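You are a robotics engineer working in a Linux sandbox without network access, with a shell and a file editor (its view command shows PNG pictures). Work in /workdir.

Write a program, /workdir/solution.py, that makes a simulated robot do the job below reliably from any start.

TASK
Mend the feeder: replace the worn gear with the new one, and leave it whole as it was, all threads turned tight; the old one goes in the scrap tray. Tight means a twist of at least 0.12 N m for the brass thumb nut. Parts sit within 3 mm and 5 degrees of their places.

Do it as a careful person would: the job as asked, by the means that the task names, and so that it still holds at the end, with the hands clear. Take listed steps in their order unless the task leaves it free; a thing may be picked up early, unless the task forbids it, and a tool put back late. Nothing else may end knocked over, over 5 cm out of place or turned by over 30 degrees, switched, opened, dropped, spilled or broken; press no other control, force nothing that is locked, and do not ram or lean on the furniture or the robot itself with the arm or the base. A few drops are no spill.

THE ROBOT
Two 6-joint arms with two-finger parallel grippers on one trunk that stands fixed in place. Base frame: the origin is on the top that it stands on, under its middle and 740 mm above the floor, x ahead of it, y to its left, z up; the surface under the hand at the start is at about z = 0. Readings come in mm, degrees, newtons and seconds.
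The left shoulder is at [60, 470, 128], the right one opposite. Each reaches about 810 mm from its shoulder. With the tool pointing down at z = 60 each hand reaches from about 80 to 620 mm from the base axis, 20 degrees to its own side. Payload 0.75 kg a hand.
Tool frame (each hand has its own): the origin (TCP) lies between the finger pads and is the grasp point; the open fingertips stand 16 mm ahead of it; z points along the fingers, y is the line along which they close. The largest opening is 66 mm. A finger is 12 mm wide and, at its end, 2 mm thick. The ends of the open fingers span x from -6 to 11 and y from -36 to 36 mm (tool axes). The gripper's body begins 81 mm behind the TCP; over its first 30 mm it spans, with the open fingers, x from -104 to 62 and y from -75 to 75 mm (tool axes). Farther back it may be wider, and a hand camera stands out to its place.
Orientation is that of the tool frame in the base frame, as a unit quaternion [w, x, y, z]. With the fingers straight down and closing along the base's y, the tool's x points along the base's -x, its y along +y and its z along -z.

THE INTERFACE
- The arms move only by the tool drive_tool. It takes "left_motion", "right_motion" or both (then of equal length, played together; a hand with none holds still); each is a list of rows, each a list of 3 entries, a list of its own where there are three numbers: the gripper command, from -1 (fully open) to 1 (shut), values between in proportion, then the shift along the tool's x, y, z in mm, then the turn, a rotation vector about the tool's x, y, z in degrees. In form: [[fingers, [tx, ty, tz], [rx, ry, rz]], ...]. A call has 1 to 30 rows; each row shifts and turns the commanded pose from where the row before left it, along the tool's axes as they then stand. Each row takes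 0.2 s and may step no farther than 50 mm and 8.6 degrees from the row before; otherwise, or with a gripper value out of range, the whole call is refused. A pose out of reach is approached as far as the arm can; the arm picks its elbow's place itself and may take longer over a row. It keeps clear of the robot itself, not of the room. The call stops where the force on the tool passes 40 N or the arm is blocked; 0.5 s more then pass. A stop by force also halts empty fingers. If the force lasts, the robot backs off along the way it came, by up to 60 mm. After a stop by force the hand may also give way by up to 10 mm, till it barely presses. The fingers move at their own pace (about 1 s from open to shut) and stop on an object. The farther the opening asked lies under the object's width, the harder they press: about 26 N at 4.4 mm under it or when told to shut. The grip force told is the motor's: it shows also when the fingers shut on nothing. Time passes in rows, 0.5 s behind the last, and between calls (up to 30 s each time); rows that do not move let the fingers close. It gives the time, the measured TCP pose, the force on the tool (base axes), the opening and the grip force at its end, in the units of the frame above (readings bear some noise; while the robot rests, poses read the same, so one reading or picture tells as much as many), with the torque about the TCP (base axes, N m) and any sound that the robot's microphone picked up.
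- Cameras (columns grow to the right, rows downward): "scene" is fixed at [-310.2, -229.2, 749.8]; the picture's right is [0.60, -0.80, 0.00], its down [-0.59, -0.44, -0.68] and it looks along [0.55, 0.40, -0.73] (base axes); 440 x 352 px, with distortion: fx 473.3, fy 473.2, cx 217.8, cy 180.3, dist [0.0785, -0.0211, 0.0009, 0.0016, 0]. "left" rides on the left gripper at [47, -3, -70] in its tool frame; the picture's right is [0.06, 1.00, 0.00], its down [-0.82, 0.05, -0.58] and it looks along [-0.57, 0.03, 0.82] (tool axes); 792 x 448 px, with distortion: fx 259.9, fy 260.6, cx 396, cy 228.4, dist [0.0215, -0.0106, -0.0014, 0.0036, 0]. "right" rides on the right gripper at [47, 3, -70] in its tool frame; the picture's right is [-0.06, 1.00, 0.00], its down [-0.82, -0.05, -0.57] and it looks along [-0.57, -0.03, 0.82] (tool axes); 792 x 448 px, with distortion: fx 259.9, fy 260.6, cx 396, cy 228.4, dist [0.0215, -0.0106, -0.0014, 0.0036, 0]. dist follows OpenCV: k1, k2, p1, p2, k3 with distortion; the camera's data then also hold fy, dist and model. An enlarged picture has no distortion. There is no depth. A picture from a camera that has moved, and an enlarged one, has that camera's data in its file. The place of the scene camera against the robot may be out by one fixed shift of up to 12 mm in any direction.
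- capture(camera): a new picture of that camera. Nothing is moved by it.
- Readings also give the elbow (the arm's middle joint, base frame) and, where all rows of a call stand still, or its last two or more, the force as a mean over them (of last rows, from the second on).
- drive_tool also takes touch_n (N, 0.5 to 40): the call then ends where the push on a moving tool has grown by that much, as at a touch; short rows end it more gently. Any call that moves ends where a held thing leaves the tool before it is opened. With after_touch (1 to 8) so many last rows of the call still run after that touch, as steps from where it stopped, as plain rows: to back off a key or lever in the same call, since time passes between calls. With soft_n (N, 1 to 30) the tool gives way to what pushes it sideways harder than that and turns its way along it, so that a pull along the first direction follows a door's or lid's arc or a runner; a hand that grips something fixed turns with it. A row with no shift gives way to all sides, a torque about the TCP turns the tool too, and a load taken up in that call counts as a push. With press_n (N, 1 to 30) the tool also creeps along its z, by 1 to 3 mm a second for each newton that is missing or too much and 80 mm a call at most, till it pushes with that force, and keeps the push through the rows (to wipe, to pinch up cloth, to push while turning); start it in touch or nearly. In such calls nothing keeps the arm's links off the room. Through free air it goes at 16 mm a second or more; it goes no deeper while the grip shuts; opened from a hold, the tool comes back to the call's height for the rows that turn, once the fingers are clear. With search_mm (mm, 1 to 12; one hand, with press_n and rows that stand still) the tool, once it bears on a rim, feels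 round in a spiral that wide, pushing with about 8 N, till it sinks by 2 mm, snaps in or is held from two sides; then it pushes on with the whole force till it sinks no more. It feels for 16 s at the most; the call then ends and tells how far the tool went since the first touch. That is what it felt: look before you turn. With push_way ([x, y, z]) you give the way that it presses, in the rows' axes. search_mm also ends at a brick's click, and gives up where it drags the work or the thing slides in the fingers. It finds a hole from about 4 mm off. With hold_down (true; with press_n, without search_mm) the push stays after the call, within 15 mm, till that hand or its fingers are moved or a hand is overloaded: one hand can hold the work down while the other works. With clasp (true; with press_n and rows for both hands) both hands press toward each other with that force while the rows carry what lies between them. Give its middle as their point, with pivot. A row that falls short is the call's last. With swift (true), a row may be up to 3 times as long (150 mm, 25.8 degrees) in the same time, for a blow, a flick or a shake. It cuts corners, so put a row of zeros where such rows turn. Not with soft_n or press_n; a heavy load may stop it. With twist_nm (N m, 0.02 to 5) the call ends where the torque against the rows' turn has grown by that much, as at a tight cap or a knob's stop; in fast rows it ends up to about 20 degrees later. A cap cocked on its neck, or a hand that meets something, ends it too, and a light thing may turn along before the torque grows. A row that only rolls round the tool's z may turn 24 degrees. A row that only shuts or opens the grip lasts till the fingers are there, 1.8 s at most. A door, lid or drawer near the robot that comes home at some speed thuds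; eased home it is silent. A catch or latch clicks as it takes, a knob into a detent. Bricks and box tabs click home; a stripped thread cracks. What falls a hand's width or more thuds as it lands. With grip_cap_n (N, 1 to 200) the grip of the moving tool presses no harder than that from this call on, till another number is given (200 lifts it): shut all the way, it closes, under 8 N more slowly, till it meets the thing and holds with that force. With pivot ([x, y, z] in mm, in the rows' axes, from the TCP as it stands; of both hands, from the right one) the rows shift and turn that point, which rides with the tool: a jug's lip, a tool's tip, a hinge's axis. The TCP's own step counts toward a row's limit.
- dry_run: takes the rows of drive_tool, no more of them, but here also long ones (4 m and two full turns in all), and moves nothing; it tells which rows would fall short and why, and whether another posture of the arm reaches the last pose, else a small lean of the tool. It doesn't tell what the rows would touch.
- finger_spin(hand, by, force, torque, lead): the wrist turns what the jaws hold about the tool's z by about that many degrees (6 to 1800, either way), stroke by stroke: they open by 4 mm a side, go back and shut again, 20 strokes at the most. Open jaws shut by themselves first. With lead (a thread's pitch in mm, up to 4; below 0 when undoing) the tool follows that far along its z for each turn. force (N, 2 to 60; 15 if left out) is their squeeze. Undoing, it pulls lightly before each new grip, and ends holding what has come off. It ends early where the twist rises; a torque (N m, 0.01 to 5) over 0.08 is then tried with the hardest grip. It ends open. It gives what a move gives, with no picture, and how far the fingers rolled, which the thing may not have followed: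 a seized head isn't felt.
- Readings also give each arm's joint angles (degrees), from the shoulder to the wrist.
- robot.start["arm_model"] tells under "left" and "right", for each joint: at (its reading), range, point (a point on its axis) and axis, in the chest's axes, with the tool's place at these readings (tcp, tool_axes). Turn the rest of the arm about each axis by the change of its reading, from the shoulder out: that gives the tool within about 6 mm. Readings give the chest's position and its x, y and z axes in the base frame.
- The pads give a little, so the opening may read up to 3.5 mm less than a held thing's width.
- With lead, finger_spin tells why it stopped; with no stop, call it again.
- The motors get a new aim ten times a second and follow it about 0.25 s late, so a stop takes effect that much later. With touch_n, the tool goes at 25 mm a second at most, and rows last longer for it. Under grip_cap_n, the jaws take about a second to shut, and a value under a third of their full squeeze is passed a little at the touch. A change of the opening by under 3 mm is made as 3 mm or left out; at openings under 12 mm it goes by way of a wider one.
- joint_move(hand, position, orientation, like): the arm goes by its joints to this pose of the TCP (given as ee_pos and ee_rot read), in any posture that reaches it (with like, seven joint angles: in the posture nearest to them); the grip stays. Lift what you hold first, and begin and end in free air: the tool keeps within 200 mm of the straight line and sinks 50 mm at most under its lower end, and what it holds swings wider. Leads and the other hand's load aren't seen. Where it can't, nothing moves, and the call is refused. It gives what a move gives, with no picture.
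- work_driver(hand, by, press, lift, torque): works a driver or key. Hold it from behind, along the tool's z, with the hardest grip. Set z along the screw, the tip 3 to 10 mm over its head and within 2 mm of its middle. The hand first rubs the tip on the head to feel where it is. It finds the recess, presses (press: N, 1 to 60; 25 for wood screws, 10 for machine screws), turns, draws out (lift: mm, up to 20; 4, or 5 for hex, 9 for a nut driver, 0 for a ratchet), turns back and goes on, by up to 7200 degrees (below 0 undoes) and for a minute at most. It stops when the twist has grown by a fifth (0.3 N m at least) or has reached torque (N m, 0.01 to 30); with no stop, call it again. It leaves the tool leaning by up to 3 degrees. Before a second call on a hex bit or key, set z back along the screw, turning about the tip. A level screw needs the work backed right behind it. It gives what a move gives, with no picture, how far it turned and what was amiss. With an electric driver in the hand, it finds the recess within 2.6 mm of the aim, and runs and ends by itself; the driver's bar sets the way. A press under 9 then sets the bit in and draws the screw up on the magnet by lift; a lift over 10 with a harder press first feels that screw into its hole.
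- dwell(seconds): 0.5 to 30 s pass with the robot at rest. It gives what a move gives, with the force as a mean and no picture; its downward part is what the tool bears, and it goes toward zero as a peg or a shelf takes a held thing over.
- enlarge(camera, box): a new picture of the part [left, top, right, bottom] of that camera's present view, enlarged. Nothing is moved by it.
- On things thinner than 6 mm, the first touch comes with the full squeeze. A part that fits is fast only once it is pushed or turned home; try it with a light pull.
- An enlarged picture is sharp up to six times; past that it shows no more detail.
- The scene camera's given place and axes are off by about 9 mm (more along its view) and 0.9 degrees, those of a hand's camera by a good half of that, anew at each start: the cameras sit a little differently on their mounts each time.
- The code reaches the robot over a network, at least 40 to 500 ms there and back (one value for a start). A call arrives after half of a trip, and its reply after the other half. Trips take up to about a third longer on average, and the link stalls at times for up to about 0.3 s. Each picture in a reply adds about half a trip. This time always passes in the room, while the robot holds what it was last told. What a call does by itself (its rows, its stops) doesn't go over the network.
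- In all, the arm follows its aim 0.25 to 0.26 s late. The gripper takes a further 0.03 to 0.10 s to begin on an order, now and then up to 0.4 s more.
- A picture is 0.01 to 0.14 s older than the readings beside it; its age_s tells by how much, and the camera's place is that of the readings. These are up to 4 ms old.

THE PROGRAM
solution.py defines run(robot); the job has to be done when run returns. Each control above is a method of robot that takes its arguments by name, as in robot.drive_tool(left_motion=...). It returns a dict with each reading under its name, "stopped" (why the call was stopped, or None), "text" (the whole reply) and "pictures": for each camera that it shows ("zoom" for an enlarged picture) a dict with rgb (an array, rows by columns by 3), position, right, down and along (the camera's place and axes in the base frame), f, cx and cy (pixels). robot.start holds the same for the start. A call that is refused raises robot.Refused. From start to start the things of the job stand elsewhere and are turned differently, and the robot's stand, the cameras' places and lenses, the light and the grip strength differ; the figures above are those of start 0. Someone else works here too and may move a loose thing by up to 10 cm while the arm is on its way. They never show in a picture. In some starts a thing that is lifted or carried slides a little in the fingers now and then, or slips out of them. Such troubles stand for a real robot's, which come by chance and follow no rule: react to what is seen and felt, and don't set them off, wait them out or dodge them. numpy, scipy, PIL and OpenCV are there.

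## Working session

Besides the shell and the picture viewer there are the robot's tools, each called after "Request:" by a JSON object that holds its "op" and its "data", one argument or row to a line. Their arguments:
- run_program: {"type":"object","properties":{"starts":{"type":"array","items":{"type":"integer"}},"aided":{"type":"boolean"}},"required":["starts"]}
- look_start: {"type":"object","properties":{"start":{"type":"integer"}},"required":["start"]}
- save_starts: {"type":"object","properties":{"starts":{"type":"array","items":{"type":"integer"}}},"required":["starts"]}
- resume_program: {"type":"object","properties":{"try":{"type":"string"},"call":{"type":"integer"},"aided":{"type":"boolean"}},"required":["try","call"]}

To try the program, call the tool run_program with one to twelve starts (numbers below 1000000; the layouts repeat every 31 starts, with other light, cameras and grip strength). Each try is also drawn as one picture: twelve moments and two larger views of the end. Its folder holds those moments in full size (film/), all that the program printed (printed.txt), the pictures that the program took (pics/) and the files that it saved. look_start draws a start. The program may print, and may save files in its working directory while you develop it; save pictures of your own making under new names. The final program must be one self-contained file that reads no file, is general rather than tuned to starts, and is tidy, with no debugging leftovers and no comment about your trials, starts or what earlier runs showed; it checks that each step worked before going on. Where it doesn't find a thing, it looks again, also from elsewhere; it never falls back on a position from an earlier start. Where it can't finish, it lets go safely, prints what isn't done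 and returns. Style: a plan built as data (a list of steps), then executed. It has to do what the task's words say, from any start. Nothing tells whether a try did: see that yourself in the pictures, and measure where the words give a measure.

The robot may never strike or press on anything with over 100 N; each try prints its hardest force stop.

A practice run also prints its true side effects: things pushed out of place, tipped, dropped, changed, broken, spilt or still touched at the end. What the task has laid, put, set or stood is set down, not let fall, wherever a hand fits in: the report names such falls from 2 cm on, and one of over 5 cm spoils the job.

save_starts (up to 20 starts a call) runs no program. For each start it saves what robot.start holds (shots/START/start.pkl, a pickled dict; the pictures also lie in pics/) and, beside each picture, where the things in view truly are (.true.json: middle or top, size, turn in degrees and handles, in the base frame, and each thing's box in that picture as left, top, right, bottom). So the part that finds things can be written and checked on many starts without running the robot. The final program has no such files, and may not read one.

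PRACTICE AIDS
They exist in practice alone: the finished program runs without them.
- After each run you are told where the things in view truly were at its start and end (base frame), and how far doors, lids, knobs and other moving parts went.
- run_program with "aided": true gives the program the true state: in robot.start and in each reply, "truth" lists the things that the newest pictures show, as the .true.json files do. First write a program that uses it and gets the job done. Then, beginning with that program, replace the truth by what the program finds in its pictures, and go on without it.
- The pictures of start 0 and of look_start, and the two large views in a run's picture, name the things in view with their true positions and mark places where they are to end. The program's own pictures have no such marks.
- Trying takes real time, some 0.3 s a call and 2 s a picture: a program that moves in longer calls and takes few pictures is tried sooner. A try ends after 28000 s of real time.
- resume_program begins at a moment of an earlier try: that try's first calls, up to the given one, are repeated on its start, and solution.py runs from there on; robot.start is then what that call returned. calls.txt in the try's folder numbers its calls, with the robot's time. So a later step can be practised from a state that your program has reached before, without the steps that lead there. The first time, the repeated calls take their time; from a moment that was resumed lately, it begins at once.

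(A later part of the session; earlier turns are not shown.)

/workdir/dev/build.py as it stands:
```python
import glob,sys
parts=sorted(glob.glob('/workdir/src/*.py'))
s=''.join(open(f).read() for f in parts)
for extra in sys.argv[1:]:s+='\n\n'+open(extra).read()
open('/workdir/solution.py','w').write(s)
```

```bash
cd /workdir; cat src/d_arm.py src/e_see.py
```

```text
# ---------------------------------------------------------------- one arm

JOINTS = [0, 1, 3, 4, 5, 6]          # the readings list a seventh joint that does not move
WIDEST = 66.0
EMPTY = 3.0                          # fingers that shut this far hold nothing
FINGERTIP = 16.1
FULL_GRIP = 200


class Trouble(Exception):
    """A step did not work out."""


class Lost(Trouble):
    """A thing is not where it was thought to be."""

    def __init__(self, thing, how="is not to be seen"):
        super().__init__(f"the {thing.name} {how}")
        self.thing = thing


class Arm:
    """Kinematics and closed-loop motion. Poses are the tool's true ones, as far as the camera has told."""

    def __init__(self, robot, side):
        self.robot, self.side = robot, side
        self.sign = 1 if side == "left" else -1
        model = robot.start["arm_model"][side]
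        self.zero, self.limits, self.pivots, self.axes = (
            np.array(model[key], float)[JOINTS] for key in ("at", "range", "point", "axis"))
        self.axes = unit(self.axes)
        self.limits = self.limits + [4, -4]
        self.limits[[2, 4], 0] = 30, 18                                  # the elbow and the wrist stay bent
        self.chest = shift(*robot.start["chest position"])
        tool = Rotation.from_matrix(np.array(model["tool_axes"]).T).as_matrix()
        self.tool = frame(robot.start[side + "_ee_pos"] - self.chest[:3, 3], tool)
        self.shoulder = apply(self.chest, self.pivots[1])
        self.lens = View(robot.start["pictures"][side])
        self.camera = inv(self.chest @ self.tool) @ self.lens.pose       # in the tool's frame
        self.bias = np.zeros(6)                                          # true minus read joint angles
        self.bias_spread = np.array([1.0, 1.0, 1.5, 2.5, 2.5, 1.5])
        self.friction = np.array([0.1, 0.6, 0.4, 0.15, 0.15, 0.15])      # half width of the dead band at 400 mm
        self.slack = np.zeros(6)                                         # where the aim lies in that band
        self.sag = np.zeros(6)                                           # aim minus reading in the band's middle
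        self.asked, self.held, self.table_tint = WIDEST, None, np.zeros(2)
        self.read(robot.start)
        self.aim = self.joints.copy()

    def forward(self, joints):
        """The tool's pose at these joint angles, and its motion (mm, degrees) per degree of each."""
        T, axes, pivots = self.chest, [], []
        turns = Rotation.from_rotvec(self.axes * (joints - self.zero)[:, None], degrees=True).as_matrix()
        for axis, pivot, R in zip(self.axes, self.pivots, turns):
            axes.append(T[:3, :3] @ axis)
            pivots.append(apply(T, pivot))
            T = T @ frame(pivot - R @ pivot, R)
        T, axes = T @ self.tool, np.array(axes)
        return T, np.vstack([np.radians(np.cross(axes, T[:3, 3] - pivots)).T, axes.T])

    @staticmethod
    def gap(goal, pose):
        return np.r_[goal[:3, 3] - pose[:3, 3], rotvec(goal @ inv(pose))]

    def inverse(self, goal, joints):
        """Joint angles near the given ones that reach the goal, or None."""
        for _ in range(30):
            pose, jacobian = self.forward(joints)
            step = np.linalg.lstsq(jacobian, self.gap(goal, pose), rcond=None)[0]
            joints = joints + step * min(1, 25 / (np.abs(step[:5]).max() + 1e-9))
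            if np.abs(step).max() < 1e-2:
                return joints
        return None

    def posture(self, goal):
        """Joint angles within their ranges that reach the goal with the elbow up, or None."""
        way = goal[:3, 3] - self.shoulder
        joints = np.array([np.degrees(np.arctan2(-self.sign * way[1], way[0])), 15, 85, 0, 80, 0])
        joints[5] = -self.sign * heading(inv(self.forward(joints)[0]) @ goal)
        joints = self.inverse(goal, joints)
        if joints is None:
            return None
        joints[5] = wrap(joints[5])
        inside = (joints - self.bias > self.limits[:, 0]) & (joints - self.bias < self.limits[:, 1])
        return joints if inside.all() else None

    def read(self, reply):
        w, x, y, z = reply[self.side + "_ee_rot"]
        told = frame(reply[self.side + "_ee_pos"], Rotation.from_quat([x, y, z, w]).as_matrix())
        joints = np.array(reply[self.side + "_joint angles"])[JOINTS]
        pose, jacobian = self.forward(joints)
        self.joints = joints + np.linalg.lstsq(np.vstack([jacobian, np.eye(6)]),
                                               np.r_[self.gap(told, pose), np.zeros(6)], rcond=None)[0]
        self.opening = reply[self.side + "_grip_width"]
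        self.push = reply[self.side + "_force"][2]
        self.torque = told[:3, 2] @ reply[self.side + "_wrist_torque"]

    @property
    def pose(self):
        return self.forward(self.joints + self.bias)[0]

    @property
    def eye(self):
        return self.pose @ self.camera

    @property
    def load(self):
        """The shoulder's friction grows with the arm's extension."""
        return np.array([1, norm(self.pose[:2, 3] - self.shoulder[:2]) / 400, 1, 1, 1, 1])

    @property
    def play(self):
        return self.friction * self.load

    def above(self, goal, height, way=np.eye(3)[2]):
        """The goal raised by that height, or by as much of it as the arm reaches."""
        while height > 0 and self.posture(shift(*(height * way)) @ goal) is None:
            height -= 5
        return shift(*(max(0, height) * way)) @ goal

    def short_of(self, goal, distance):
        return self.above(goal, distance, -goal[:3, 2])

    def send(self, steps, aim, **options):
        """Play rows that end at this aim. Returns why the robot stopped early, if it did."""
        rows = [[1 - 2 * self.asked / WIDEST, step[:3], step[3:]] for step in np.round(steps, 4).tolist()]
        joints = self.joints
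        reply = self.robot.drive_tool(**{self.side + "_motion": rows}, **options)
        self.read(reply)
        self.slack = np.clip(self.slack + (aim - self.aim) - (self.joints - joints), -self.play, self.play)
        self.aim = aim.copy()
        if reply["stopped"]:
            DEBUG("    STOPPED", reply["stopped"], self.pose[:3, 3])
            self.aim, self.slack = self.joints.copy(), np.zeros(6)
        if self.held and self.opening < EMPTY:
            thing, self.held = self.held, None
            thing.put(None, thing.pose)
            raise Lost(thing, "slipped out of the fingers")
        return reply["stopped"]

    def drive(self, aims, **options):
        """Play joint aims, one a row where a row can go that far."""
        path, steps = [self.aim], []
        for aim in aims:
            last = path[-1]
            whole = twist(inv(self.forward(last)[0]) @ self.forward(aim)[0])
            count = int(max(norm(whole[:3]) / 48, norm(whole[3:]) / 8.3)) + 1
            path += [last + (aim - last) * (k + 1) / count for k in range(count)]
        poses = [self.forward(aim)[0] for aim in path]
        steps = [twist(inv(a) @ b) for a, b in zip(poses, poses[1:])]
        for first in range(0, len(steps), 30):
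            stopped = self.send(steps[first:first + 30], path[min(first + 30, len(steps))], **options)
            if stopped:
                return stopped
        return None

    def follow(self, path, **options):
        """Drive along read joint angles; each aim leads its joint by the friction's dead band."""
        aims, slack, previous, play = [], self.slack, self.joints, self.play
        for joints in path:
            change = joints - previous
            slack = slack + (np.sign(change) * play - slack) * (np.abs(change) / 0.12).clip(0, 1)
            aims.append(joints + (self.aim - self.joints) + (slack - self.slack))
            previous = joints
        return self.drive(aims, **options)

    def leg(self, joints, goal, speed):
        """Joint angles along the straight way to a goal, the wrist rolling whichever way round it can."""
        begin = self.forward(joints)[0]
        way, change = goal[:3, 3] - begin[:3, 3], inv(begin) @ goal
        tilt = lean(change) * unit(np.cross([0, 0, 1], change[:3, 2]))
        nearest = heading(inv(turn(*tilt)) @ change)
        for spin in (nearest, nearest - 360 * np.sign(nearest)):
            count, path = int(np.ceil(max(norm(way) / speed, norm([*tilt, spin]) / 7.5, 1))), [joints]
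            for k in np.arange(1, count + 1) / count:
                path.append(self.inverse(shift(*(k * way)) @ begin @ turn(*(k * tilt)) @ turn(z=k * spin), path[-1]))
                if path[-1] is None:
                    raise Trouble("a place is out of reach")
            if abs(path[-1][5]) <= 180:
                break
        return path[1:]

    def line(self, goals, speed):
        """Read joint angles along straight ways through the goals, at up to speed mm a row."""
        path = [self.joints + self.bias]
        for goal in goals:
            path += self.leg(path[-1], goal, speed)
        return [joints - self.bias for joints in path[1:]]

    def move(self, *goals, speed=30.0):
        if self.follow(self.line(goals, speed)):
            raise Trouble(f"the {self.side} arm met something on its way")

    def rise(self, height, speed=6.0):
        self.move(shift(z=height) @ self.pose, speed=speed)

    def nod(self, depth):
        """Sink by the shoulder alone, which leaves the sticking joints of the wrist at rest."""
        drop = -self.forward(self.joints + self.bias)[1][2, 1]
        return self.follow([self.joints + [0, depth / drop, 0, 0, 0, 0]])

    def lower(self, depth, force=5.0, step=2.0):
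        """Go down by that depth, or until something bears the hand with that force. True at a touch."""
        floor, free, short = self.pose[2, 3] - depth, None, 0.0
        while self.pose[2, 3] > floor:
            height = self.pose[2, 3]
            if self.nod(step) if depth < 12 else self.follow(self.line([shift(z=-step) @ self.pose], step)):
                return True
            sunk = height - self.pose[2, 3]
            short = max(0.0, short + step - sunk) if sunk < step / 2 else 0.0
            free = min(self.push, 6.0) if free is None else free
            DEBUG("    lower", self.pose[:3, 3], self.push)
            if (short > 0 and self.push > max(free, 2.0) + force) or self.push > free + 3 * force or short > 14:
                return True
        return False

    def ease(self):
        """Take back the load that the joints have taken up since the tool was last settled in free air."""
        self.drive([self.joints + self.sag] * 2)
        self.slack = np.zeros(6)

    def settle(self, goal, point=(0, 0, 12), across=0.8, along=2.0, tilt=1.0, tries=10):
        """Nudge the tool until its point is at the goal's; small errors are left to the light joints."""
        start = self.aim - self.joints
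        for attempt in range(tries + 1):
            pose, jacobian = self.forward(self.joints + self.bias)
            miss = self.gap(goal @ shift(*point), pose @ shift(*point))
            good = norm(miss[:2]) < across and abs(miss[2]) < along and norm(miss[3:]) < tilt
            blocked = (np.abs(self.aim - self.joints - start) > 2 * self.play + 1.0).any()
            if good or blocked or attempt == tries:
                self.sag = self.sag if blocked else self.aim - self.joints - self.slack
                DEBUG("    settle", attempt, "blocked" * int(blocked), miss) if not good else 0
                return miss
            jacobian[:3] += np.radians(np.cross(jacobian[3:].T, pose[:3, :3] @ point)).T
            care = np.array([4 / across, 4 / across, 1.5 / along, 1 / tilt, 1 / tilt, 2 / tilt])
            effort = np.diag([0.5, 4, 2, 1, 0.5, 0.5])
            for frozen in ([1, 2], [1], []):
                free = [j for j in range(6) if j not in frozen]
                step = np.zeros(6)
                step[free] = np.linalg.lstsq(np.vstack([jacobian * care[:, None], 0.3 * effort])[:, free],
                                             np.r_[miss * care, np.zeros(6)], rcond=None)[0]
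                left = miss - jacobian @ step
                if abs(left[2]) < 0.8 * along and norm(left[3:]) < 0.7 * tilt:
                    break
            self.follow([self.joints + step] * 2)

    def roll(self, degrees, step=24.0, **options):
        """Turn the wrist alone, clockwise as seen from behind the tool."""
        count = int(abs(degrees) / (step + 1e-6)) + 1
        for rows in np.array_split(np.full(count, degrees / count), (count + 29) // 30):
            aim = self.aim - [0, 0, 0, 0, 0, self.sign * rows.sum()]
            stopped = self.send([[0, 0, 0, 0, 0, angle] for angle in rows], aim, **options)
            if stopped:
                return stopped
        return None

    def grip(self, opening, force=FULL_GRIP):
        """Open or shut the fingers and wait until they stand still."""
        self.asked, self.held = opening, None
        self.drive([self.aim], grip_cap_n=force)

    def measure_friction(self):
        """Rock the joints to and fro in free air to find their dead bands."""
        middle, swing, lags = self.aim.copy(), np.array([1.0, 2.0, -2.0, 1.5, 1.5, 1.5]), []
        for way in (1, -1, 1, -1, 1):
            self.drive([self.aim + (middle + way * swing - self.aim) * k / 3 for k in (1, 2, 3, 3)])
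            lags.append(way * np.sign(swing) * (self.aim - self.joints))
        self.friction = np.clip(0.9 * np.mean(lags[1:], 0) / self.load, 0.05, [0.3, 1.0, 0.9, 0.4, 0.4, 0.3])
        self.slack = np.sign(swing) * self.play
        DEBUG("friction", self.friction)


# ---------------------------------------------------------------- the things and where they are

PADS = shift(2.7, 0, 12.6)           # the middle of the fingers' ends in the tool's frame


class Rest:
    """A way for a thing to lie: turned by spin, then tipped by an angle about the x axis of its place.

    To shift it or to tip it back, the pads take it at a point where it is so wide. They close along that axis or,
    with the hand at a given slant, across it. Each grip comes with the hand's orientation for setting it down."""

    def __init__(self, shape, angle, point=None, width=0, spin=0, across=None):
        self.angle, self.width, self.pose = angle, width, lying(shape, turn(x=angle) @ turn(z=spin))
        self.centre = apply(self.pose, shape.middle)
        self.grips = []
        for yaw in () if point is None else (90, -90) if across is None else (0, 180):
            for pitch in (-33, -16, 0, 16, 32, 44):
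                hand = turn(x=across or 0) @ turn(z=yaw) @ DOWN @ turn(y=pitch)
                grip = inv(self.pose) @ shift(*apply(self.pose, point)) @ hand @ inv(PADS)
                releases = [turn(x=-back) @ hand for back in np.linspace(angle, 0, angle // 2 + 1)]
                clear = [release for release in releases
                         if apply(lying(shape, release @ inv(grip)) @ grip, BODY)[:, 2].min() > 12]
                if clear and apply(self.pose @ grip, BODY)[:, 2].min() > 18:
                    self.grips.append((grip, clear[0]))


class Thing:
    """A thing rides on the feeder, on an arm or on nothing; local is its pose on that."""

    def __init__(self, name, shape, colour=None, period=360, seat=None, grip=None, pinch=0.0, peg=0.0,
                 rests=((0,),), mark=None):
        self.name, self.shape, self.colour, self.mark = name, shape, colour, mark
        self.period = period            # it looks the same after this turn; 0 if it is round
        self.seat = seat                # its place in the feeder
        self.grip = grip                # the tool's pose on it
        self.pinch = pinch              # the opening that is read when it is held
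        self.peg = peg                  # height over its seat at which it meets its peg
        self.rests = [Rest(shape, *rest) for rest in rests]
        self.distinct = [rest for rest in self.rests if not (mark and rest.angle == 180)]     # by their outlines
        self.middle = shape.middle
        self.radius = np.linalg.norm((shape.corners - self.middle)[:, :2], axis=1).max()
        self.on, self.local = None, None
        self.release = None             # if it was taken up tumbled, the hand's orientation for setting it down
        self.failed_grips = []          # poses from which the hand has missed it
        self.farther = 0.0              # how much farther from the camera it is in the hand than it looks

    @property
    def pose(self):
        return self.local if self.on is None else self.on.pose @ self.local

    @property
    def centre(self):
        return self.pose @ shift(*self.middle)

    @property
    def spot(self):
        """The point under its middle on which it lies."""
        return np.r_[self.centre[:2, 3], apply(self.pose, self.shape.corners)[:, 2].min()]

    @property
    def stance(self):
        """The pose that it is to be given on a place while it is still held."""
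        return np.eye(4) if self.release is None else lying(self.shape, self.release @ self.local)

    def put(self, on, pose):
        self.on, self.local = on, pose if on is None else inv(on.pose) @ pose

    def rest_in(self, pose):
        return min(self.rests, key=lambda rest: lean(pose @ inv(rest.pose)))

    def trued(self, pose):
        """A measured pose, made level if it nearly is."""
        rest = self.rest_in(pose)
        place = pose @ inv(rest.pose)
        return level(place, place[2, 3]) @ rest.pose if lean(place) < 7 else pose

    def grips(self, pose):
        """The proper ways to hold it where it stands, in its own frame."""
        free = self.shape is NUT or not self.period and pose[2, 3] < 30
        pads = shift(x=0 if self.shape is NUT else -PADS[0, 3])
        return [self.grip @ turn(z=spin) @ pads for spin in range(0, 360, 30 if free else 180)]

    def makeshifts(self, rest):
        """Other ways to take it up, each with the hand's orientation for setting it down again."""
        spins = range(0, 180, 180 if self.period or rest.angle % 180 else 30)
        return [(turn(z=spin) @ grip, release) for grip, release in rest.grips for spin in spins]


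def make_things():
    gear = dict(period=0, seat=shift(z=58), grip=shift(z=21.5) @ turn(z=90) @ DOWN, pinch=14.7, peg=14.1)
    gear_rests = [(0, (0, 0, 9), 16), (90, (0, 0, 7), 16), (180, (0, 0, 5), 16)]
    nut = dict(period=0, grip=shift(z=23) @ DOWN, pinch=23.3, peg=6.4,
               rests=[(0, (0, 0, 11), 24), (43, (0, 0, 10), 24), (90, (0, 0, 9.5), 24), (180, (0, 0, 6.5), 24)])
    lever = dict(seat=shift(20, 19, 58), grip=shift(0, -2.5, 29) @ turn(z=90) @ DOWN, pinch=11.1, peg=19.3,
                 rests=[(0, (0, -42, 15), 12), (57, (2, -42, 11.5), 23, 90, 10), (90, (-12.5, -19, 17.5), 14, -90),
                        (180, (0, -42, 4), 12, -90, 0)])
    cover = dict(period=180, seat=shift(z=80), grip=shift(z=25.5) @ DOWN, pinch=12.8, peg=12.4,
                 rests=[(0, (0, 0, 14), 14, 90), (124, (25, 8, 3), 6, 0, 34), (180, (0, 0, 2), 30, 0, 0)])
    return [Thing("feeder", FEEDER, "teal"),
            Thing("scrap tray", TRAY, "red", 180),
            Thing("new gear", gear_shape("brass"), **gear, rests=gear_rests, mark=TEETH),
            Thing("worn gear", gear_shape("worn"), **gear, rests=gear_rests[:2]),
            Thing("lever", LEVER, "orange", **lever),
            Thing("cover", COVER, **cover, mark=KNOB),
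            Thing("first nut", NUT, seat=shift(35, 0, 86), **nut),
            Thing("second nut", NUT, seat=shift(-35, 0, 86), **nut)]


class Shot:
    """An enlarged picture with the posture from which it was taken."""

    def __init__(self, arm, box):
        self.arm, self.joints, self.fingers = arm, arm.joints, finger_shape(round(arm.opening * 2) / 2)
        self.view = View(arm.robot.enlarge(camera=arm.side, box=box)["pictures"]["zoom"])

    @classmethod
    def of(cls, arm, points, margin):
        """A shot that shows these points of the base frame with a margin (mm) round them."""
        lens, seen = arm.lens, apply(inv(arm.eye), points)
        pixels, rim = lens.project(seen), margin * lens.f / max(30, seen[:, 2].mean())
        low, high = np.clip(pixels.min(0) - rim, 0, lens.size), np.clip(pixels.max(0) + rim, 0, lens.size)
        half = lens.size / 2 * np.clip(((high - low) / lens.size).max(), 1 / 6, 0.98)
        middle = np.clip((low + high) / 2, half, lens.size - half)
        return cls(arm, np.r_[middle - half, middle + half].round().astype(int).tolist())

    @property
    def eye(self):
        return self.arm.forward(self.joints + self.arm.bias)[0] @ self.arm.camera

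    def ground(self, pixels, z):
        """Where the rays through these pixels come down to the height z."""
        eye = self.eye
        rays = self.view.rays(pixels) @ eye[:3, :3].T
        return eye[:3, 3] + rays * (z - eye[2, 3]) / rays[..., 2:]

    def table_tint(self):
        """Colour contrasts of the bare table, which is the commonest pale thing in an overview."""
        tones = tone(self.view.smooth[::4, ::4]).reshape(-1, 3)
        pale = (tones[:, 0] > 0.6 * np.log(75)) & (tones[:, 1:].sum(1) < 0.12) & (tones[:, 1] > -0.4)
        return np.median(tones[pale, 1:], 0) if pale.any() else np.zeros(2)

    def spots(self, thing):
        """Places at which something of about the thing's colour or size stands out."""
        view = self.view
        scale = view.f / self.eye[2, 3] / 4
        small = cv2.resize(view.rgb, None, fx=0.25, fy=0.25, interpolation=cv2.INTER_AREA)
        if thing.colour:
            tints = tone(small)[..., 1:] - self.table_tint()
            wanted = tone(COLOURS[thing.colour][0])[1:]
            strength = (np.linalg.norm(tints, axis=-1) > 0.3 * norm(wanted)) & (unit(tints) @ unit(wanted) > 0.93)
        else:
            calm = cv2.medianBlur(small, int(scale * 20) * 2 + 1)
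            strength = (np.linalg.norm(tone(small) - tone(calm), axis=-1) / 0.25).clip(0, 1)
        strength = cv2.GaussianBlur(strength.astype(np.float32), (0, 0), 0.45 * thing.radius * scale)
        reach = int(0.7 * thing.radius * scale) * 2 + 1
        rows, columns = np.nonzero((strength >= cv2.dilate(strength, np.ones((reach, reach)))) & (strength > (0.02 if thing.colour else 0.1)))
        pixels = np.c_[columns, rows][np.argsort(-strength[rows, columns])] * 4 + 1.5
        return self.ground(pixels, thing.middle[2])


class Chart:
    """Where the table top has been seen bare."""
    CELL = 4.0

    def __init__(self):
        x, y = np.meshgrid(np.arange(-60, 380, self.CELL), np.arange(-480, 481, self.CELL), indexing="ij")
        self.points = np.stack([x, y, 0 * x], -1)
        self.bare = np.zeros(x.shape, bool)

    def note(self, shot, things):
        view = shot.view
        seen = apply(inv(shot.eye), self.points)
        pixels = view.project(seen)
        shown = view.inside(pixels, 2) & (seen[..., 2] > 10)
        for nudge in 8 * circle(1, n=4):
            shown[shown] = np.isinf(view.cast(pixels[shown] + nudge, things)[0])
        shown = cv2.erode(shown.astype(np.uint8), np.ones((3, 3))) > 0
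        tones = tone(view.colours(pixels))
        step = np.linalg.norm(cv2.morphologyEx(tones, cv2.MORPH_GRADIENT, np.ones((2, 2))), axis=-1)
        bare = (np.linalg.norm(tones[..., 1:] - shot.arm.table_tint, axis=-1) < 0.2) & (step < 0.09)
        self.bare[shown] = bare[shown]

    def cells(self, points):
        index = np.round((points[..., :2] - self.points[0, 0, :2]) / self.CELL).astype(int)
        return tuple(np.moveaxis(index.clip(0, np.array(self.bare.shape) - 1), -1, 0))

    def room(self, taken):
        """For each cell, how far the bare table reaches round it, short of the taken points."""
        bare = np.pad(self.bare[1:-1, 1:-1], 1).astype(np.uint8)
        bare[self.cells(taken)] = 0
        return cv2.distanceTransform(bare, cv2.DIST_L2, 5) * self.CELL

    def front(self, y, least):
        """The x at which the bare table ends ahead, at each y."""
        x = self.points[:, 0, 0]
        ends = x[(~self.bare & (x >= least)[:, None] | (x == x[-1])[:, None]).argmax(0)]
        return np.interp(y, self.points[0, :, 1], ends)


def sharpen(view, shape, fit, spread, others, about):
    """A nut is found by its round outline, and then measured by its flutes."""
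    if shape is not NUT:
        return fit
    fits = [view.fit(FLUTED_NUT, fit[0] @ turn(z=angle), [*spread[:5], 4], others, (5, 3, 2.5), about=about)
            for angle in (-5, 0, 5)]
    return max([fit] + fits, key=lambda fit: fit[1])


def right_way_up(view, thing, seen):
    """Of a pose and its flipped twin, the one that agrees with the thing's mark."""
    height, rippled, even = thing.mark
    flip = shift(z=height) @ turn(y=180) @ shift(z=-height)
    if lean(seen) < 90 and thing.period:
        seen = seen @ flip
    eye = inv(seen)[:3, 3]
    facing = seen if thing.period else seen @ turn(z=np.degrees(np.arctan2(eye[1], eye[0])))
    DEBUG("  mark", view.ripple(rippled, facing) / view.ripple(even, facing))
    return seen if view.ripple(rippled, facing) > 1.8 * view.ripple(even, facing) else seen @ flip


def recede(seen, thing, distance):
    """A pose in a camera's frame, moved away along the line of sight to the thing's top."""
    return shift(*(distance * unit(apply(seen, thing.middle * [1, 1, 2])))) @ seen


def calibrate_camera(arm):
    """Find where the camera sits on the hand from the outline of the open fingers."""
    given = inv(arm.camera)
    shot = Shot.of(arm, apply(arm.pose, [[0, -45, 16], [0, 45, 16], [0, 0, -20]]), 11)
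    guesses = shot.view.sweep(shot.fingers, [shift(z=d) @ given for d in range(-21, 22, 3)], 150)[:5]
    tool, share, _ = max((shot.view.fit(shot.fingers, guess, [8, 8, 8, 0.3, 0.3, 0.3], prior=given)
                          for _, guess in guesses), key=lambda fit: fit[1])
    DEBUG("calib", share, twist(inv(tool) @ given), KEEP(shot, None, None))
    if share > 0.6:
        arm.camera = inv(tool)
    return share > 0.85


def learn_bias(arm, seen, covariance):
    """A thing that stands level on the table tells how the joints' readings are off."""
    pose = arm.eye @ seen
    tool, jacobian = arm.forward(arm.joints + arm.bias)
    jacobian[:3] += np.radians(np.cross(jacobian[3:].T, pose[:3, 3] - tool[:3, 3])).T
    miss, rows = Arm.gap(level(pose, 0), pose)[2:5], jacobian[2:5]
    axes = np.kron(np.eye(2), pose[:3, :3])
    noise = (axes @ covariance @ axes.T)[2:5, 2:5]
    spread = np.diag(arm.bias_spread ** 2)
    arm.bias = arm.bias + spread @ rows.T @ np.linalg.solve(rows @ spread @ rows.T + noise, miss)
    arm.bias_spread = np.maximum(0.5 * arm.bias_spread, [0.3, 0.3, 0.4, 0.5, 0.5, 0.3])
```

```bash
cd /workdir; cat src/f_bench.py; cat dev/xh.py dev/x5.py
```

```text
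# ---------------------------------------------------------------- getting about and looking

TRAVEL = 165.0                      # height of the TCP on its ways
OVERVIEW = 300.0
OVERVIEW_PLACES = [(30, 250), (190, 290), (150, 100)]
PERCHES = [(x, y, 58) for x in (-26, 0, 26) for y in (-16, 16)] + [(x, 0, 86) for x in (-28, 0, 28)]
SLOPE = 0.36                        # how far a standing leaflet leans back for each mm of height


class Bench:
    """Both arms, the things on the table, and the ways between them."""

    def __init__(self, robot):
        self.arms = [Arm(robot, side) for side in ("left", "right")]
        self.things = {thing.name: thing for thing in make_things()}
        self.feeder, self.tray = self.things["feeder"], self.things["scrap tray"]
        for thing in self.things.values():
            if thing.seat is not None and thing.name != "new gear":
                thing.on, thing.local = self.feeder, thing.seat
        self.chart, self.shots, self.assemblies = Chart(), [], {}
        self.retries = 0                # of the present step; each looks from a little elsewhere
        self.troubles = Trouble, robot.Refused, np.linalg.LinAlgError

    def placed(self):
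        return [t for t in self.things.values() if t.local is not None and (t.on is not self.feeder or self.found)]

    @property
    def found(self):
        return self.feeder.local is not None

    # ---- ways

    def front(self, y):
        """The x of whatever stands on the table beyond the feeder, as the leaflet may."""
        return self.chart.front(y, self.feeder.pose[0, 3] + 85)

    def clearance(self, tool):
        """How far the hand's body stays from the table, the mast, the arms' bases, the feeder and the leaflet."""
        x, y, z = apply(tool, HAND).T
        posts = [(0, 0, 22, 1000), (0, 0, 52, 70)]
        posts += [(*arm.shoulder[:2], radius, top) for arm in self.arms for radius, top in ((125, 45), (80, 200))]
        gaps = [z + 15, x + SLOPE * z + 60]
        if self.found:
            gaps.append(self.front(y) + SLOPE * z - x)
            if tool[2, 3] < 60:
                gaps.append(np.full(len(x), self.assembly().distance(apply(inv(self.feeder.pose) @ tool, HAND))))
        gaps += [np.maximum(np.hypot(x - px, y - py) - radius, z - top) for px, py, radius, top in posts]
        return float(np.min(gaps))

    def finger_room(self, thing, tool, opening):
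        """How far the open fingers stay from all else on their last way to a loose thing."""
        points = np.vstack([apply(tool @ shift(z=-back), finger_points(opening)) for back in (0, 25, 50)])
        others = [(self.assembly() if other is self.feeder else other.shape, other.pose) for other in self.placed()
                  if other.on is None and other is not thing and not (other is self.tray and self.in_tray(thing))]
        return min(shape.distance(apply(inv(pose), points)) for shape, pose in others)

    def in_tray(self, thing):
        return thing.on is None and np.abs((inv(self.tray.pose) @ thing.centre)[:3, 3] / [48, 38, 22]).max() < 1

    def cost(self, arm, tool):
        """How awkward a pose is for an arm; infinite if it cannot come down to it from above."""
        joints = arm.posture(tool)
        if joints is None or arm.posture(shift(z=max(0, 140 - tool[2, 3])) @ tool) is None:
            return np.inf
        return 3 * max(0, 22 - self.clearance(tool)) + 0.05 * abs(joints[5]) + max(0, abs(joints[5]) - 150)

    def travel(self, arm, goal):
        """Up, across round the mast, and down to the goal; the other arm makes way first."""
        for other in self.arms:
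            if other is not arm and other.sign * other.pose[1, 3] < 370:
                self.go_home(other)
        self.cross(arm, goal)

    def cross(self, arm, goal):
        first, last = (arm.above(T, TRAVEL - T[2, 3]) for T in (arm.pose, goal))
        middle = (first[:3, 3] + last[:3, 3]) / 2
        routes = [[first, last, goal]]
        for out in (170, 220):
            via = np.r_[max(middle[0], out), arm.sign * max(arm.sign * middle[1], 60), middle[2]]
            routes.append([first, frame(via, first[:3, :3]), frame(via, last[:3, :3]), last, goal])
        best = -np.inf, None
        for route in routes:
            try:
                path = arm.line(route, 35)
            except Trouble:
                continue
            x, y, _ = np.vstack([apply(arm.forward(joints + arm.bias)[0], HAND) for joints in path]).T
            gap = np.hypot(x, y).min() - 22
            best = max(best, (min(gap, 12) - 0.01 * len(path), route), key=lambda option: option[0])
        if best[1] is None:
            raise Trouble("a place is out of reach")
        arm.move(*best[1], speed=35)

    def go_home(self, arm):
        self.cross(arm, shift(200, 400 * arm.sign, OVERVIEW) @ DOWN)

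    def unfold(self, arm):
        """Rise over the leaflet, leaning the tool outward where the reach is short, and go home."""
        pose = arm.pose
        outward = unit(np.cross(pose[:3, 3] - arm.shoulder, [0, 0, 1]))
        raised = [shift(*pose[:2, 3], max(pose[2, 3], OVERVIEW)) @ turn(*(outward * angle)) @ frame(rot=pose[:3, :3])
                  for angle in range(0, 60, 5)]
        arm.move(next((goal for goal in raised if arm.posture(goal) is not None), pose))
        arm.move(shift(200, 400 * arm.sign, OVERVIEW) @ DOWN)

    def hidden(self, eye, point):
        """How many of eight points round a point beside the feeder are hidden by it."""
        if not self.found or point[2] > 30:
            return 0
        eye, *points = apply(inv(self.feeder.pose), [eye[:3, 3], *(point + np.c_[circle(12, n=8), np.full(8, 8)])])
        return (self.assembly().hit(eye, points - eye)[0] < 1).sum()

    def watch(self, arm, point, height):
        """Go where the hand's camera sees this point from that much above it."""
        options = []
        height += 8 * self.retries
        for yaw in range(12 * self.retries % 30, 360, 30):
            for back in (0.2, 0.35, 0.5, 0.7):
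                tool = shift(*point) @ turn(z=yaw) @ shift(-back * (height + 70) + 47, 0, height) @ DOWN
                options.append((self.cost(arm, tool) + 40 * back + 10 * self.hidden(tool @ arm.camera, point), tool))
        cost, tool = min(options, key=lambda option: option[0])
        if np.isfinite(cost):
            self.travel(arm, tool)
        return np.isfinite(cost)

    def nearest_arm(self, pose):
        return min(self.arms, key=lambda arm: norm(pose[:2, 3] - arm.shoulder[:2]))

    # ---- looking

    def assembly(self):
        """The feeder with the parts that are on it, as one shape."""
        parts = tuple(thing for thing in self.things.values() if thing.on is self.feeder)
        if parts not in self.assemblies:
            self.assemblies[parts] = joined([(FEEDER, np.eye(4))] + [(part.shape, part.seat) for part in parts])
        return self.assemblies[parts]

    def scenery(self, shot, leave_out=()):
        """The fingers and the known things as (shape, pose) in a shot's frame; the hollow tray is a backdrop."""
        world, tool = inv(shot.eye), inv(shot.arm.camera)
        scenery = [(shot.fingers, tool)]
        for thing in self.placed():
            if thing not in leave_out and thing.on is shot.arm:
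                scenery.append((thing.shape, tool @ thing.local))
            elif thing not in leave_out and thing.on not in self.arms:
                scenery.append((thing.shape, world @ thing.pose @ shift(z=-26 * (thing is self.tray))))
        return scenery

    def search_feeder(self, shot, guess, slack):
        """The feeder's pose in a shot, from a guess that may be off by slack (mm) and by several degrees."""
        parts = [thing for thing in self.things.values() if thing.on is self.feeder]
        others, deck = self.scenery(shot, [self.feeder, *parts]), shift(z=60)
        best, middles = (guess, 0.0), [guess]
        for tilts in ([(0, 0)], circle(4, n=4), circle(8, n=8)):
            guesses = [middle @ deck @ turn(x, y, yaw) @ inv(deck)
                       for middle in middles for x, y in tilts for yaw in range(-8, 9, 4)]
            fit = shot.view.locate(self.assembly(), guesses, slack, [10, 10, 10, 5, 5, 8], others, deck, 3)
            best = max(best, fit, key=lambda fit: fit[1])
            if best[1] > 0.7:
                break
            middles = [guess, frame(best[0][:3, 3], guess[:3, :3])]
        return best[0]

    def look_at_feeder(self, arm, slack=0.0):
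        """Measure where the feeder stands; it may be off by slack (mm)."""
        feeder, was = self.feeder, self.feeder.local
        shot = Shot.of(arm, apply(was, FEEDER.corners), slack + 3)
        seen = inv(arm.eye) @ level(was, 0)
        if slack:
            seen = self.search_feeder(shot, seen, slack)
            feeder.local = arm.eye @ seen
        seen, share, covariance = shot.view.fit(FEEDER, seen, [5, 5, 3, 1.5, 1.5, 3], self.scenery(shot, [feeder]),
                                                about=shift(z=60))
        DEBUG("  feeder", slack, share, twist(inv(was) @ arm.eye @ seen), "at", (arm.eye @ seen)[:3, 3], KEEP(shot, feeder, seen))
        feeder.local = was
        if share < (0.55 if slack else 0.45):
            if slack:
                raise Lost(feeder)
            return self.look_at_feeder(arm, 20)
        learn_bias(arm, seen, covariance)
        feeder.local = arm.eye @ seen
        return shot

    def look_at(self, arm, thing, slack, shot=None):
        """Measure where a thing stands; it may be off by slack (mm)."""
        if thing is self.feeder:
            return self.look_at_feeder(arm, slack)
        shot = shot or Shot.of(arm, apply(thing.pose, thing.shape.corners), slack + 3)
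        angles = np.linspace(-0.5, 0.5, 5) * slack if thing.period or 20 < lean(thing.pose) < 160 else [0]
        about = inv(thing.pose) @ shift(*thing.centre[:3, 3])
        guesses = [inv(arm.eye) @ thing.pose @ about @ turn(z=angle) @ inv(about) for angle in angles]
        terms = [5, 5, 5, 1, 1, 5], self.scenery(shot, [thing]), about
        seen, share, _ = sharpen(shot.view, thing.shape, shot.view.locate(thing.shape, guesses, slack, *terms), *terms)
        DEBUG("  " + thing.name, slack, share, twist(inv(thing.pose) @ arm.eye @ seen), "at", (arm.eye @ seen)[:3, 3], KEEP(shot, thing, seen))
        if share < (0.6 if slack > 10 else 0.4):
            raise Lost(thing)
        if not thing.period:
            seen = seen @ turn(z=-heading(inv(thing.pose) @ arm.eye @ seen))
        thing.put(thing.on, arm.eye @ seen)
        return shot

    def look_in_hand(self, arm):
        """Measure how the held thing sits between the fingers."""
        thing = arm.held
        shot = Shot.of(arm, apply(thing.pose, thing.shape.corners), 6)
        pads = inv(thing.local) @ shift(z=12)
        guess, spread, others = inv(arm.camera) @ thing.local, [2, 0.4, 2, 0.7, 3, 0.7], self.scenery(shot, [thing])
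        guess = recede(guess, thing, -thing.farther)
        fit = shot.view.fit(thing.shape, guess, spread, others, (20, 12, 8, 5, 3, 2.5), about=pads)
        if fit[1] < 0.7:
            guesses = [guess @ pads @ turn(y=angle) @ inv(pads) for angle in range(-20, 21, 5)]
            fit = max(fit, shot.view.locate(thing.shape, guesses, 6, spread, others, pads), key=lambda fit: fit[1])
        seen, share, _ = sharpen(shot.view, thing.shape, fit, spread, others, pads)
        if not thing.period:
            seen = seen @ turn(z=-heading(inv(guess) @ seen))
        seen = recede(seen, thing, thing.farther)
        DEBUG("  in hand", thing.name, share, twist(shift(z=-12) @ arm.camera @ seen @ pads), KEEP(shot, thing, seen))
        if share > 0.35:
            thing.local = arm.camera @ seen
        return share > 0.35

    def overlook(self, offset=(0, 0)):
        """Take pictures of the whole work area from above."""
        self.shots = []
        for arm in self.arms:
            for x, y in np.add(OVERVIEW_PLACES, offset):
                self.travel(arm, shift(x, y * arm.sign, OVERVIEW) @ DOWN)
                if not arm.held and arm.asked < WIDEST:
                    arm.grip(WIDEST)
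                self.shots.append(Shot(arm, [198, 0, 594, 224]))
                DEBUG("  overview", KEEP(self.shots[-1], None, None))
            arm.table_tint = np.median([shot.table_tint() for shot in self.shots if shot.arm is arm], 0)

    def match(self, shot, thing, spot, slack, rest, tilt=3):
        """How well a picture shows the thing lying so near a spot, how much of its outline agrees, and its pose."""
        shape = self.assembly() if thing is self.feeder else thing.shape
        others = self.scenery(shot, [thing] + [part for part in self.things.values() if part.on is thing])
        view, about = shot.view, inv(rest.pose) @ shift(*rest.centre)
        period = 360 if rest.angle % 180 else thing.period
        yaws = np.arange(0, period or 1, 12 if thing.period else 20)
        for slack in (slack, 0.15 * thing.radius + 2):
            guesses = [inv(shot.eye) @ shift(*spot) @ turn(z=yaw) @ rest.pose for yaw in yaws]
            seen, share, _ = view.locate(shape, guesses, slack, [10, 10, 10, tilt, tilt, 8], others, about, 1)
            spot = shot.ground(view.project(apply(seen, thing.middle)), spot[2] + rest.centre[2]) - rest.centre
            yaws = heading(shot.eye @ seen @ inv(rest.pose)) + np.array([-6, 0, 6] if period else [0])
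        shown, whole = (view.outline(shape, seen, hiding)[3].sum() for hiding in (others, ()))
        seen_part = view.inside(view.project(apply(seen, shape.corners))).mean() * min(1, 1.5 * shown / (whole + 1))
        return share * seen_part ** 0.5, (2 * share - 1) * shown, shot.eye @ seen

    def likeliest(self, thing, matches):
        """The poses of the best matches; those beyond the bare table, where the leaflet stands, come last."""
        poses = []
        for score, _, pose in sorted(matches, key=lambda match: -match[0]):
            if score > 0.55 and (thing is self.feeder or all(apart(pose, better) > 25 for better in poses)):
                DEBUG("  sighting", thing.name, score, pose[:3, 3], heading(pose), lean(pose))
                poses.append(pose)
        return sorted(poses[:5], key=lambda pose: self.found and pose[0, 3] > self.front(pose[1, 3]))

    def sightings(self, thing, rests):
        """Poses in which the overview pictures may show a thing."""
        known = [other for other in self.placed() if other not in (thing, self.tray)]
        matches = []
        for shot in self.shots:
            eye = shot.eye[:3, 3]
            for x, y, z in shot.spots(thing)[:3 if thing.colour else 20]:
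                sight = unit([x, y, z] - eye)
                hidden = any(norm(np.cross(other.centre[:3, 3] - eye, sight)) < min(other.radius + 6, 30) for other in known)
                if not (hidden and thing.seat is not None) and -90 < x < 420 and abs(y) < 480:
                    matches += [self.match(shot, thing, (x, y, 0), 0.7 * thing.radius + 4, rest) for rest in rests]
            shot.view.coarse.clear()
        return self.likeliest(thing, matches)

    def sightings_on_feeder(self, thing):
        """Poses in which a part may lie loose on top of the feeder."""
        thing.local = None
        arm = self.nearest_arm(self.feeder.pose)
        if not self.watch(arm, self.feeder.centre[:3, 3], 170):
            return []
        shot = self.look_at_feeder(arm, 25)
        return self.likeliest(thing, [self.match(shot, thing, spot, 18, rest, 12)
                                      for spot in apply(self.feeder.pose, PERCHES) for rest in thing.distinct])

    def identify(self, arm, thing, slack):
        """Tell how a loose thing lies; it may be off by slack (mm)."""
        shot = Shot.of(arm, [thing.centre[:3, 3]], thing.radius + slack)
        matches = [self.match(shot, thing, thing.spot, slack, rest, 12 if thing.spot[2] > 30 else 3) for rest in thing.distinct]
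        score, _, pose = max(matches, key=lambda match: (match[0] > 0.55, match[1]))
        DEBUG("  identify", thing.name, np.array([m[:2] for m in matches]).T.ravel(), pose[:3, 3], lean(pose), KEEP(shot, thing, inv(arm.eye) @ pose))
        if score <= 0.55:
            raise Lost(thing)
        thing.put(None, thing.trued(pose))

    def confirm(self, thing, pose):
        """Go and look from two distances whether the thing lies about there; a drawing of it does not agree."""
        thing.put(None, pose)
        arm = self.nearest_arm(pose)
        try:
            if not self.watch(arm, thing.centre[:3, 3], 150):
                return False
            self.look_at_feeder(arm, 40) if thing is self.feeder else self.identify(arm, thing, 36)
            if thing.seat is None:
                return True
            before, ceiling = thing.centre, 100 if apart(thing.centre, self.feeder.pose) < 70 else 20
            if not (-10 < thing.spot[2] < ceiling + 6 and self.watch(arm, before[:3, 3], 100)):
                return False
            shot = self.look_at(arm, thing, 10)
        except Lost:
            return False
        agrees = norm((thing.centre - before)[:3, 3]) < 8 and -10 < thing.spot[2] < ceiling
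        if thing.mark and thing.rest_in(thing.pose).angle % 90 == 0:
            thing.put(None, arm.eye @ right_way_up(shot.view, thing, inv(arm.eye) @ thing.pose))
        return agrees

    def on_its_peg(self, thing):
        """Go and look whether a part that was last known over its peg is on it."""
        if thing.seat is None or thing.local is None or apart(thing.pose, self.feeder.pose @ thing.seat) > 12:
            return False
        arm, seat = self.nearest_arm(thing.pose), self.feeder.pose @ thing.seat
        thing.on, thing.local = None, None
        if not self.watch(arm, seat[:3, 3], 90):
            return False
        self.look_at_feeder(arm, 25)
        thing.on, thing.local = self.feeder, thing.seat
        try:
            self.look_at(arm, thing, 12)
        except Lost:
            return False
        return apart(thing.local, thing.seat) < 4

    def find(self, thing, fresh=True):
        """Look for a thing all over the work area, and again from other places."""
        if self.on_its_peg(thing):
            return
        searches = [lambda: self.sightings(thing, thing.rests[:1])]
        if thing.seat is not None:
            searches += [lambda: self.sightings(thing, thing.distinct[1:]), lambda: self.sightings_on_feeder(thing)]
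        for offset in ((0, 0), (40, -40), (-30, 40)):
            thing.on, thing.local = None, None
            if fresh or any(offset):
                self.overlook(offset)
            if any(self.confirm(thing, pose) for search in searches for pose in search()):
                return self.redraw_chart(self.shots)
        thing.local = None
        raise Trouble(f"the {thing.name} cannot be found")

    def redraw_chart(self, shots):
        for shot in shots:
            self.chart.note(shot, self.scenery(shot))

    def room_for(self, thing, poses):
        """For each pose on the table, how far the bare top reaches round the held thing and the open fingers."""
        taken = [apply(other.pose, np.vstack([other.shape.points[::7], other.middle + np.c_[circle(24), np.zeros(32)]]))
                 for other in self.placed() if other.on is None]
        hand = apply(thing.stance @ inv(thing.local), np.vstack([rim(-9, 9, -24, 24, 0), HAND]))
        footprint = np.vstack([apply(thing.stance, thing.shape.points), hand[hand[:, 2] < 35]])
        room, gaps = self.chart.room(np.vstack(taken)), np.inf
        for point in np.unique(np.round(footprint[:, :2] / 3), axis=0) * 3:
            gaps = np.minimum(gaps, room[self.chart.cells(poses[:, :2, :2] @ point + poses[:, :2, 3])])
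        return gaps

    def free_place(self, thing, arms):
        """A bare place on the table for the held thing, where all these arms reach it."""
        grid = [point for point in self.chart.points[::3, ::3].reshape(-1, 3)
                if all(190 < norm(point[:2] - arm.shoulder[:2]) < 545 for arm in arms)]
        poses = np.array([frame(point, spin[:3, :3]) for spin in (turn(z=yaw) for yaw in range(0, 360, 30)) for point in grid])
        gaps = self.room_for(thing, poses)
        poses, gaps = poses[gaps > 5], gaps[gaps > 5]
        distances = np.linalg.norm(poses[:, :3, 3] - self.feeder.pose[:3, 3], axis=1)
        awkward = 2 * (20 - gaps).clip(0) + (115 - distances).clip(0) + 0.04 * distances
        least, best = np.inf, None
        for index in np.argsort(awkward):
            tool = poses[index] @ thing.stance @ inv(thing.local)
            if awkward[index] < least and self.clearance(tool) > 5:
                cost = awkward[index] + self.cost(thing.on, tool)
                least, best = (cost, poses[index]) if cost < least else (least, best)
        if best is None:
            raise Trouble(f"there is no free place for the {thing.name}")
        DEBUG("  place", thing.name, least, best[:2, 3], heading(best))
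        return best
import pickle,time,traceback,os,glob
np.set_printoptions(precision=2,suppress=True,linewidth=200)
LOG=[];TRACE=[];STATE={};CLOCK=[0]
OUT=open('debug.txt','w')
def DEBUG(*a):
    print('%.0f'%CLOCK[0],*[('%.2f'%x if isinstance(x,(float,np.floating)) else x) for x in a],file=OUT,flush=True)
def KEEP(shot,thing,seen):
    a=shot.arm
    LOG.append(dict(tag=thing.name if thing else 'overview',t=CLOCK[0],h=a.side,rgb=cv2.imencode('.jpg',shot.view.rgb,[1,96])[1],f=shot.view.f,c=shot.view.centre,cam=a.camera,pose=a.pose,w=a.opening,T=seen,
        things={t.name:inv(a.eye)@t.pose for t in JOB.placed()},held=a.held.name if a.held else None))
    return '#%d'%(len(LOG)-1)
def TRUTH(arm):
    if not AIDED:return ''
    r=arm.robot.capture(camera=arm.side)
    return [(t['name'][-8:],t['centre'],t['yaw'],t['tilt']) for t in r.get('truth',[]) if 'centre' in t and t['centre'][2]>40 and 'leaf' not in t['name']]
class Spy:
    def __init__(s,r):s.r=r;s.start=r.start;s.n=0;s.last=None;s.Refused=r.Refused
    def __getattr__(s,k):
        def f(**kw):
            r=getattr(s.r,k)(**kw);s.n+=1
            if 'clock' in r:
                CLOCK[0]=r['clock'];s.last=r
                for h in('left','right'):
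                    if h+'_motion' in kw:
                        a=JOB.arms[h=='right'];m=kw[h+'_motion']
                        TRACE.append('%d t%.1f %s n%d g%.2f %s p%s q%s F%s T%s w%.1f/%.0f %s'%(s.n,r['clock'],h[0],len(m),m[0][0],np.sum([x[1]+x[2] for x in m],0).round(1).tolist(),r[h+'_ee_pos'],np.array(r[h+'_joint angles'])[JOINTS].tolist(),r[h+'_force'],r[h+'_wrist_torque'],r[h+'_grip_width'],r[h+'_grip_force'],r['stopped'] or ''))
                extra=[l for l in r['text'].split('\n') if not l.startswith(('left_','right_','chest','clock','left joints','right joints')) and l.strip()]
                if extra and k!='capture':DEBUG('    TEXT',' | '.join(extra)[:300])
            return r
        return f
def snapshot(job):
    who=lambda o:None if o is None else o.side if isinstance(o,Arm) else o.name
    return dict(arms=[{k:(who(v) if k=='held' else v) for k,v in vars(a).items() if k not in('robot','lens','limits')} for a in job.arms],
        things={n:(who(t.on),t.local) for n,t in job.things.items()},bare=job.chart.bare.copy())
def restore(job,st):
    who=lambda n:None if n is None else job.things.get(n) or job.arms[n=='right']
    for a,d in zip(job.arms,st['arms']):d.pop('limits',0);vars(a).update(d);a.held=who(a.held)
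    for n,(on,l) in st['things'].items():job.things[n].on=who(on);job.things[n].local=l
    job.chart.bare=st['bare']
def begin(robot):
    global JOB,AIDED
    AIDED='truth' in robot.start;spy=Spy(robot);first=0;CLOCK[0]=robot.start['clock']
    if robot.start['clock']>1:
        best=None
        for f in glob.glob('/workdir/runs/*/state.pkl'):
            S=pickle.load(open(f,'rb'))
            for i,st in S['steps'].items():
                d=abs(st['clock']-robot.start['clock'])+np.abs(np.array(st['q'])-np.r_[robot.start['left_joint angles'],robot.start['right_joint angles']]).max()
                if best is None or d<best[0]:best=(d,S,i,f)
        d,S,first,f=best;print('resume',f,first,d);spy.start=S['start'];JOB=Job(spy);restore(JOB,S['steps'][first]['job'])
        for a in JOB.arms:a.read(robot.start)
    else:JOB=Job(spy)
    STATE.update(start={k:v for k,v in spy.start.items() if k!='truth'},steps={})
    return spy,JOB,first
def mark(spy,job,i):
    r=spy.dwell(seconds=0.5)
    STATE['steps'][i]=dict(clock=r['clock'],q=np.r_[r['left_joint angles'],r['right_joint angles']],job=pickle.loads(pickle.dumps(snapshot(job))))
    DEBUG('== step',i,PLAN[i][0].__name__,PLAN[i][1:],'call',spy.n)
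def finish():
    open('trace.txt','w').write('\n'.join(TRACE))
    pickle.dump(LOG,open('log.pkl','wb'));pickle.dump(STATE,open('state.pkl','wb'))
_print=print
def print(*a,**k):
    if 'file' not in k:DEBUG('!!',*a);_print('%.0f'%CLOCK[0],*a)
    else:_print(*a,**k)
def run(robot):
  spy,job,first=begin(robot)
  try:
    for i,step in list(enumerate(PLAN))[first:]:
        mark(spy,job,i)
        if job.carry_out(*step):
            job.give_up();print('Not done from',i,step[0].__name__,step[1:]);return
    print('mended')
  except Exception:
    print(traceback.format_exc()[-700:])
  finally:finish()
```

```bash
cd /workdir; python3 dev/build.py dev/xh.py dev/x5.py; grep -n "== step" runs/033_start23/debug.txt
```

```text
1:1 == step 0 calibrate () call 1
6:37 == step 1 survey () call 21
26:115 == step 2 unscrew ('first nut',) call 51
66:241 == step 3 set_aside ('first nut',) call 128
80:299 == step 4 unscrew ('second nut',) call 151
119:424 == step 5 set_aside ('second nut',) call 225
128:446 == step 6 set_aside ('cover',) call 238
144:485 == step 7 set_aside ('lever',) call 267
159:532 == step 8 scrap ('worn gear',) call 298
173:570 == step 9 fit ('new gear',) call 324
214:677 == step 10 fit ('lever',) call 396
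240:730 == step 11 fit ('cover',) call 437
266:783 == step 12 start_nut ('first nut',) call 474
```

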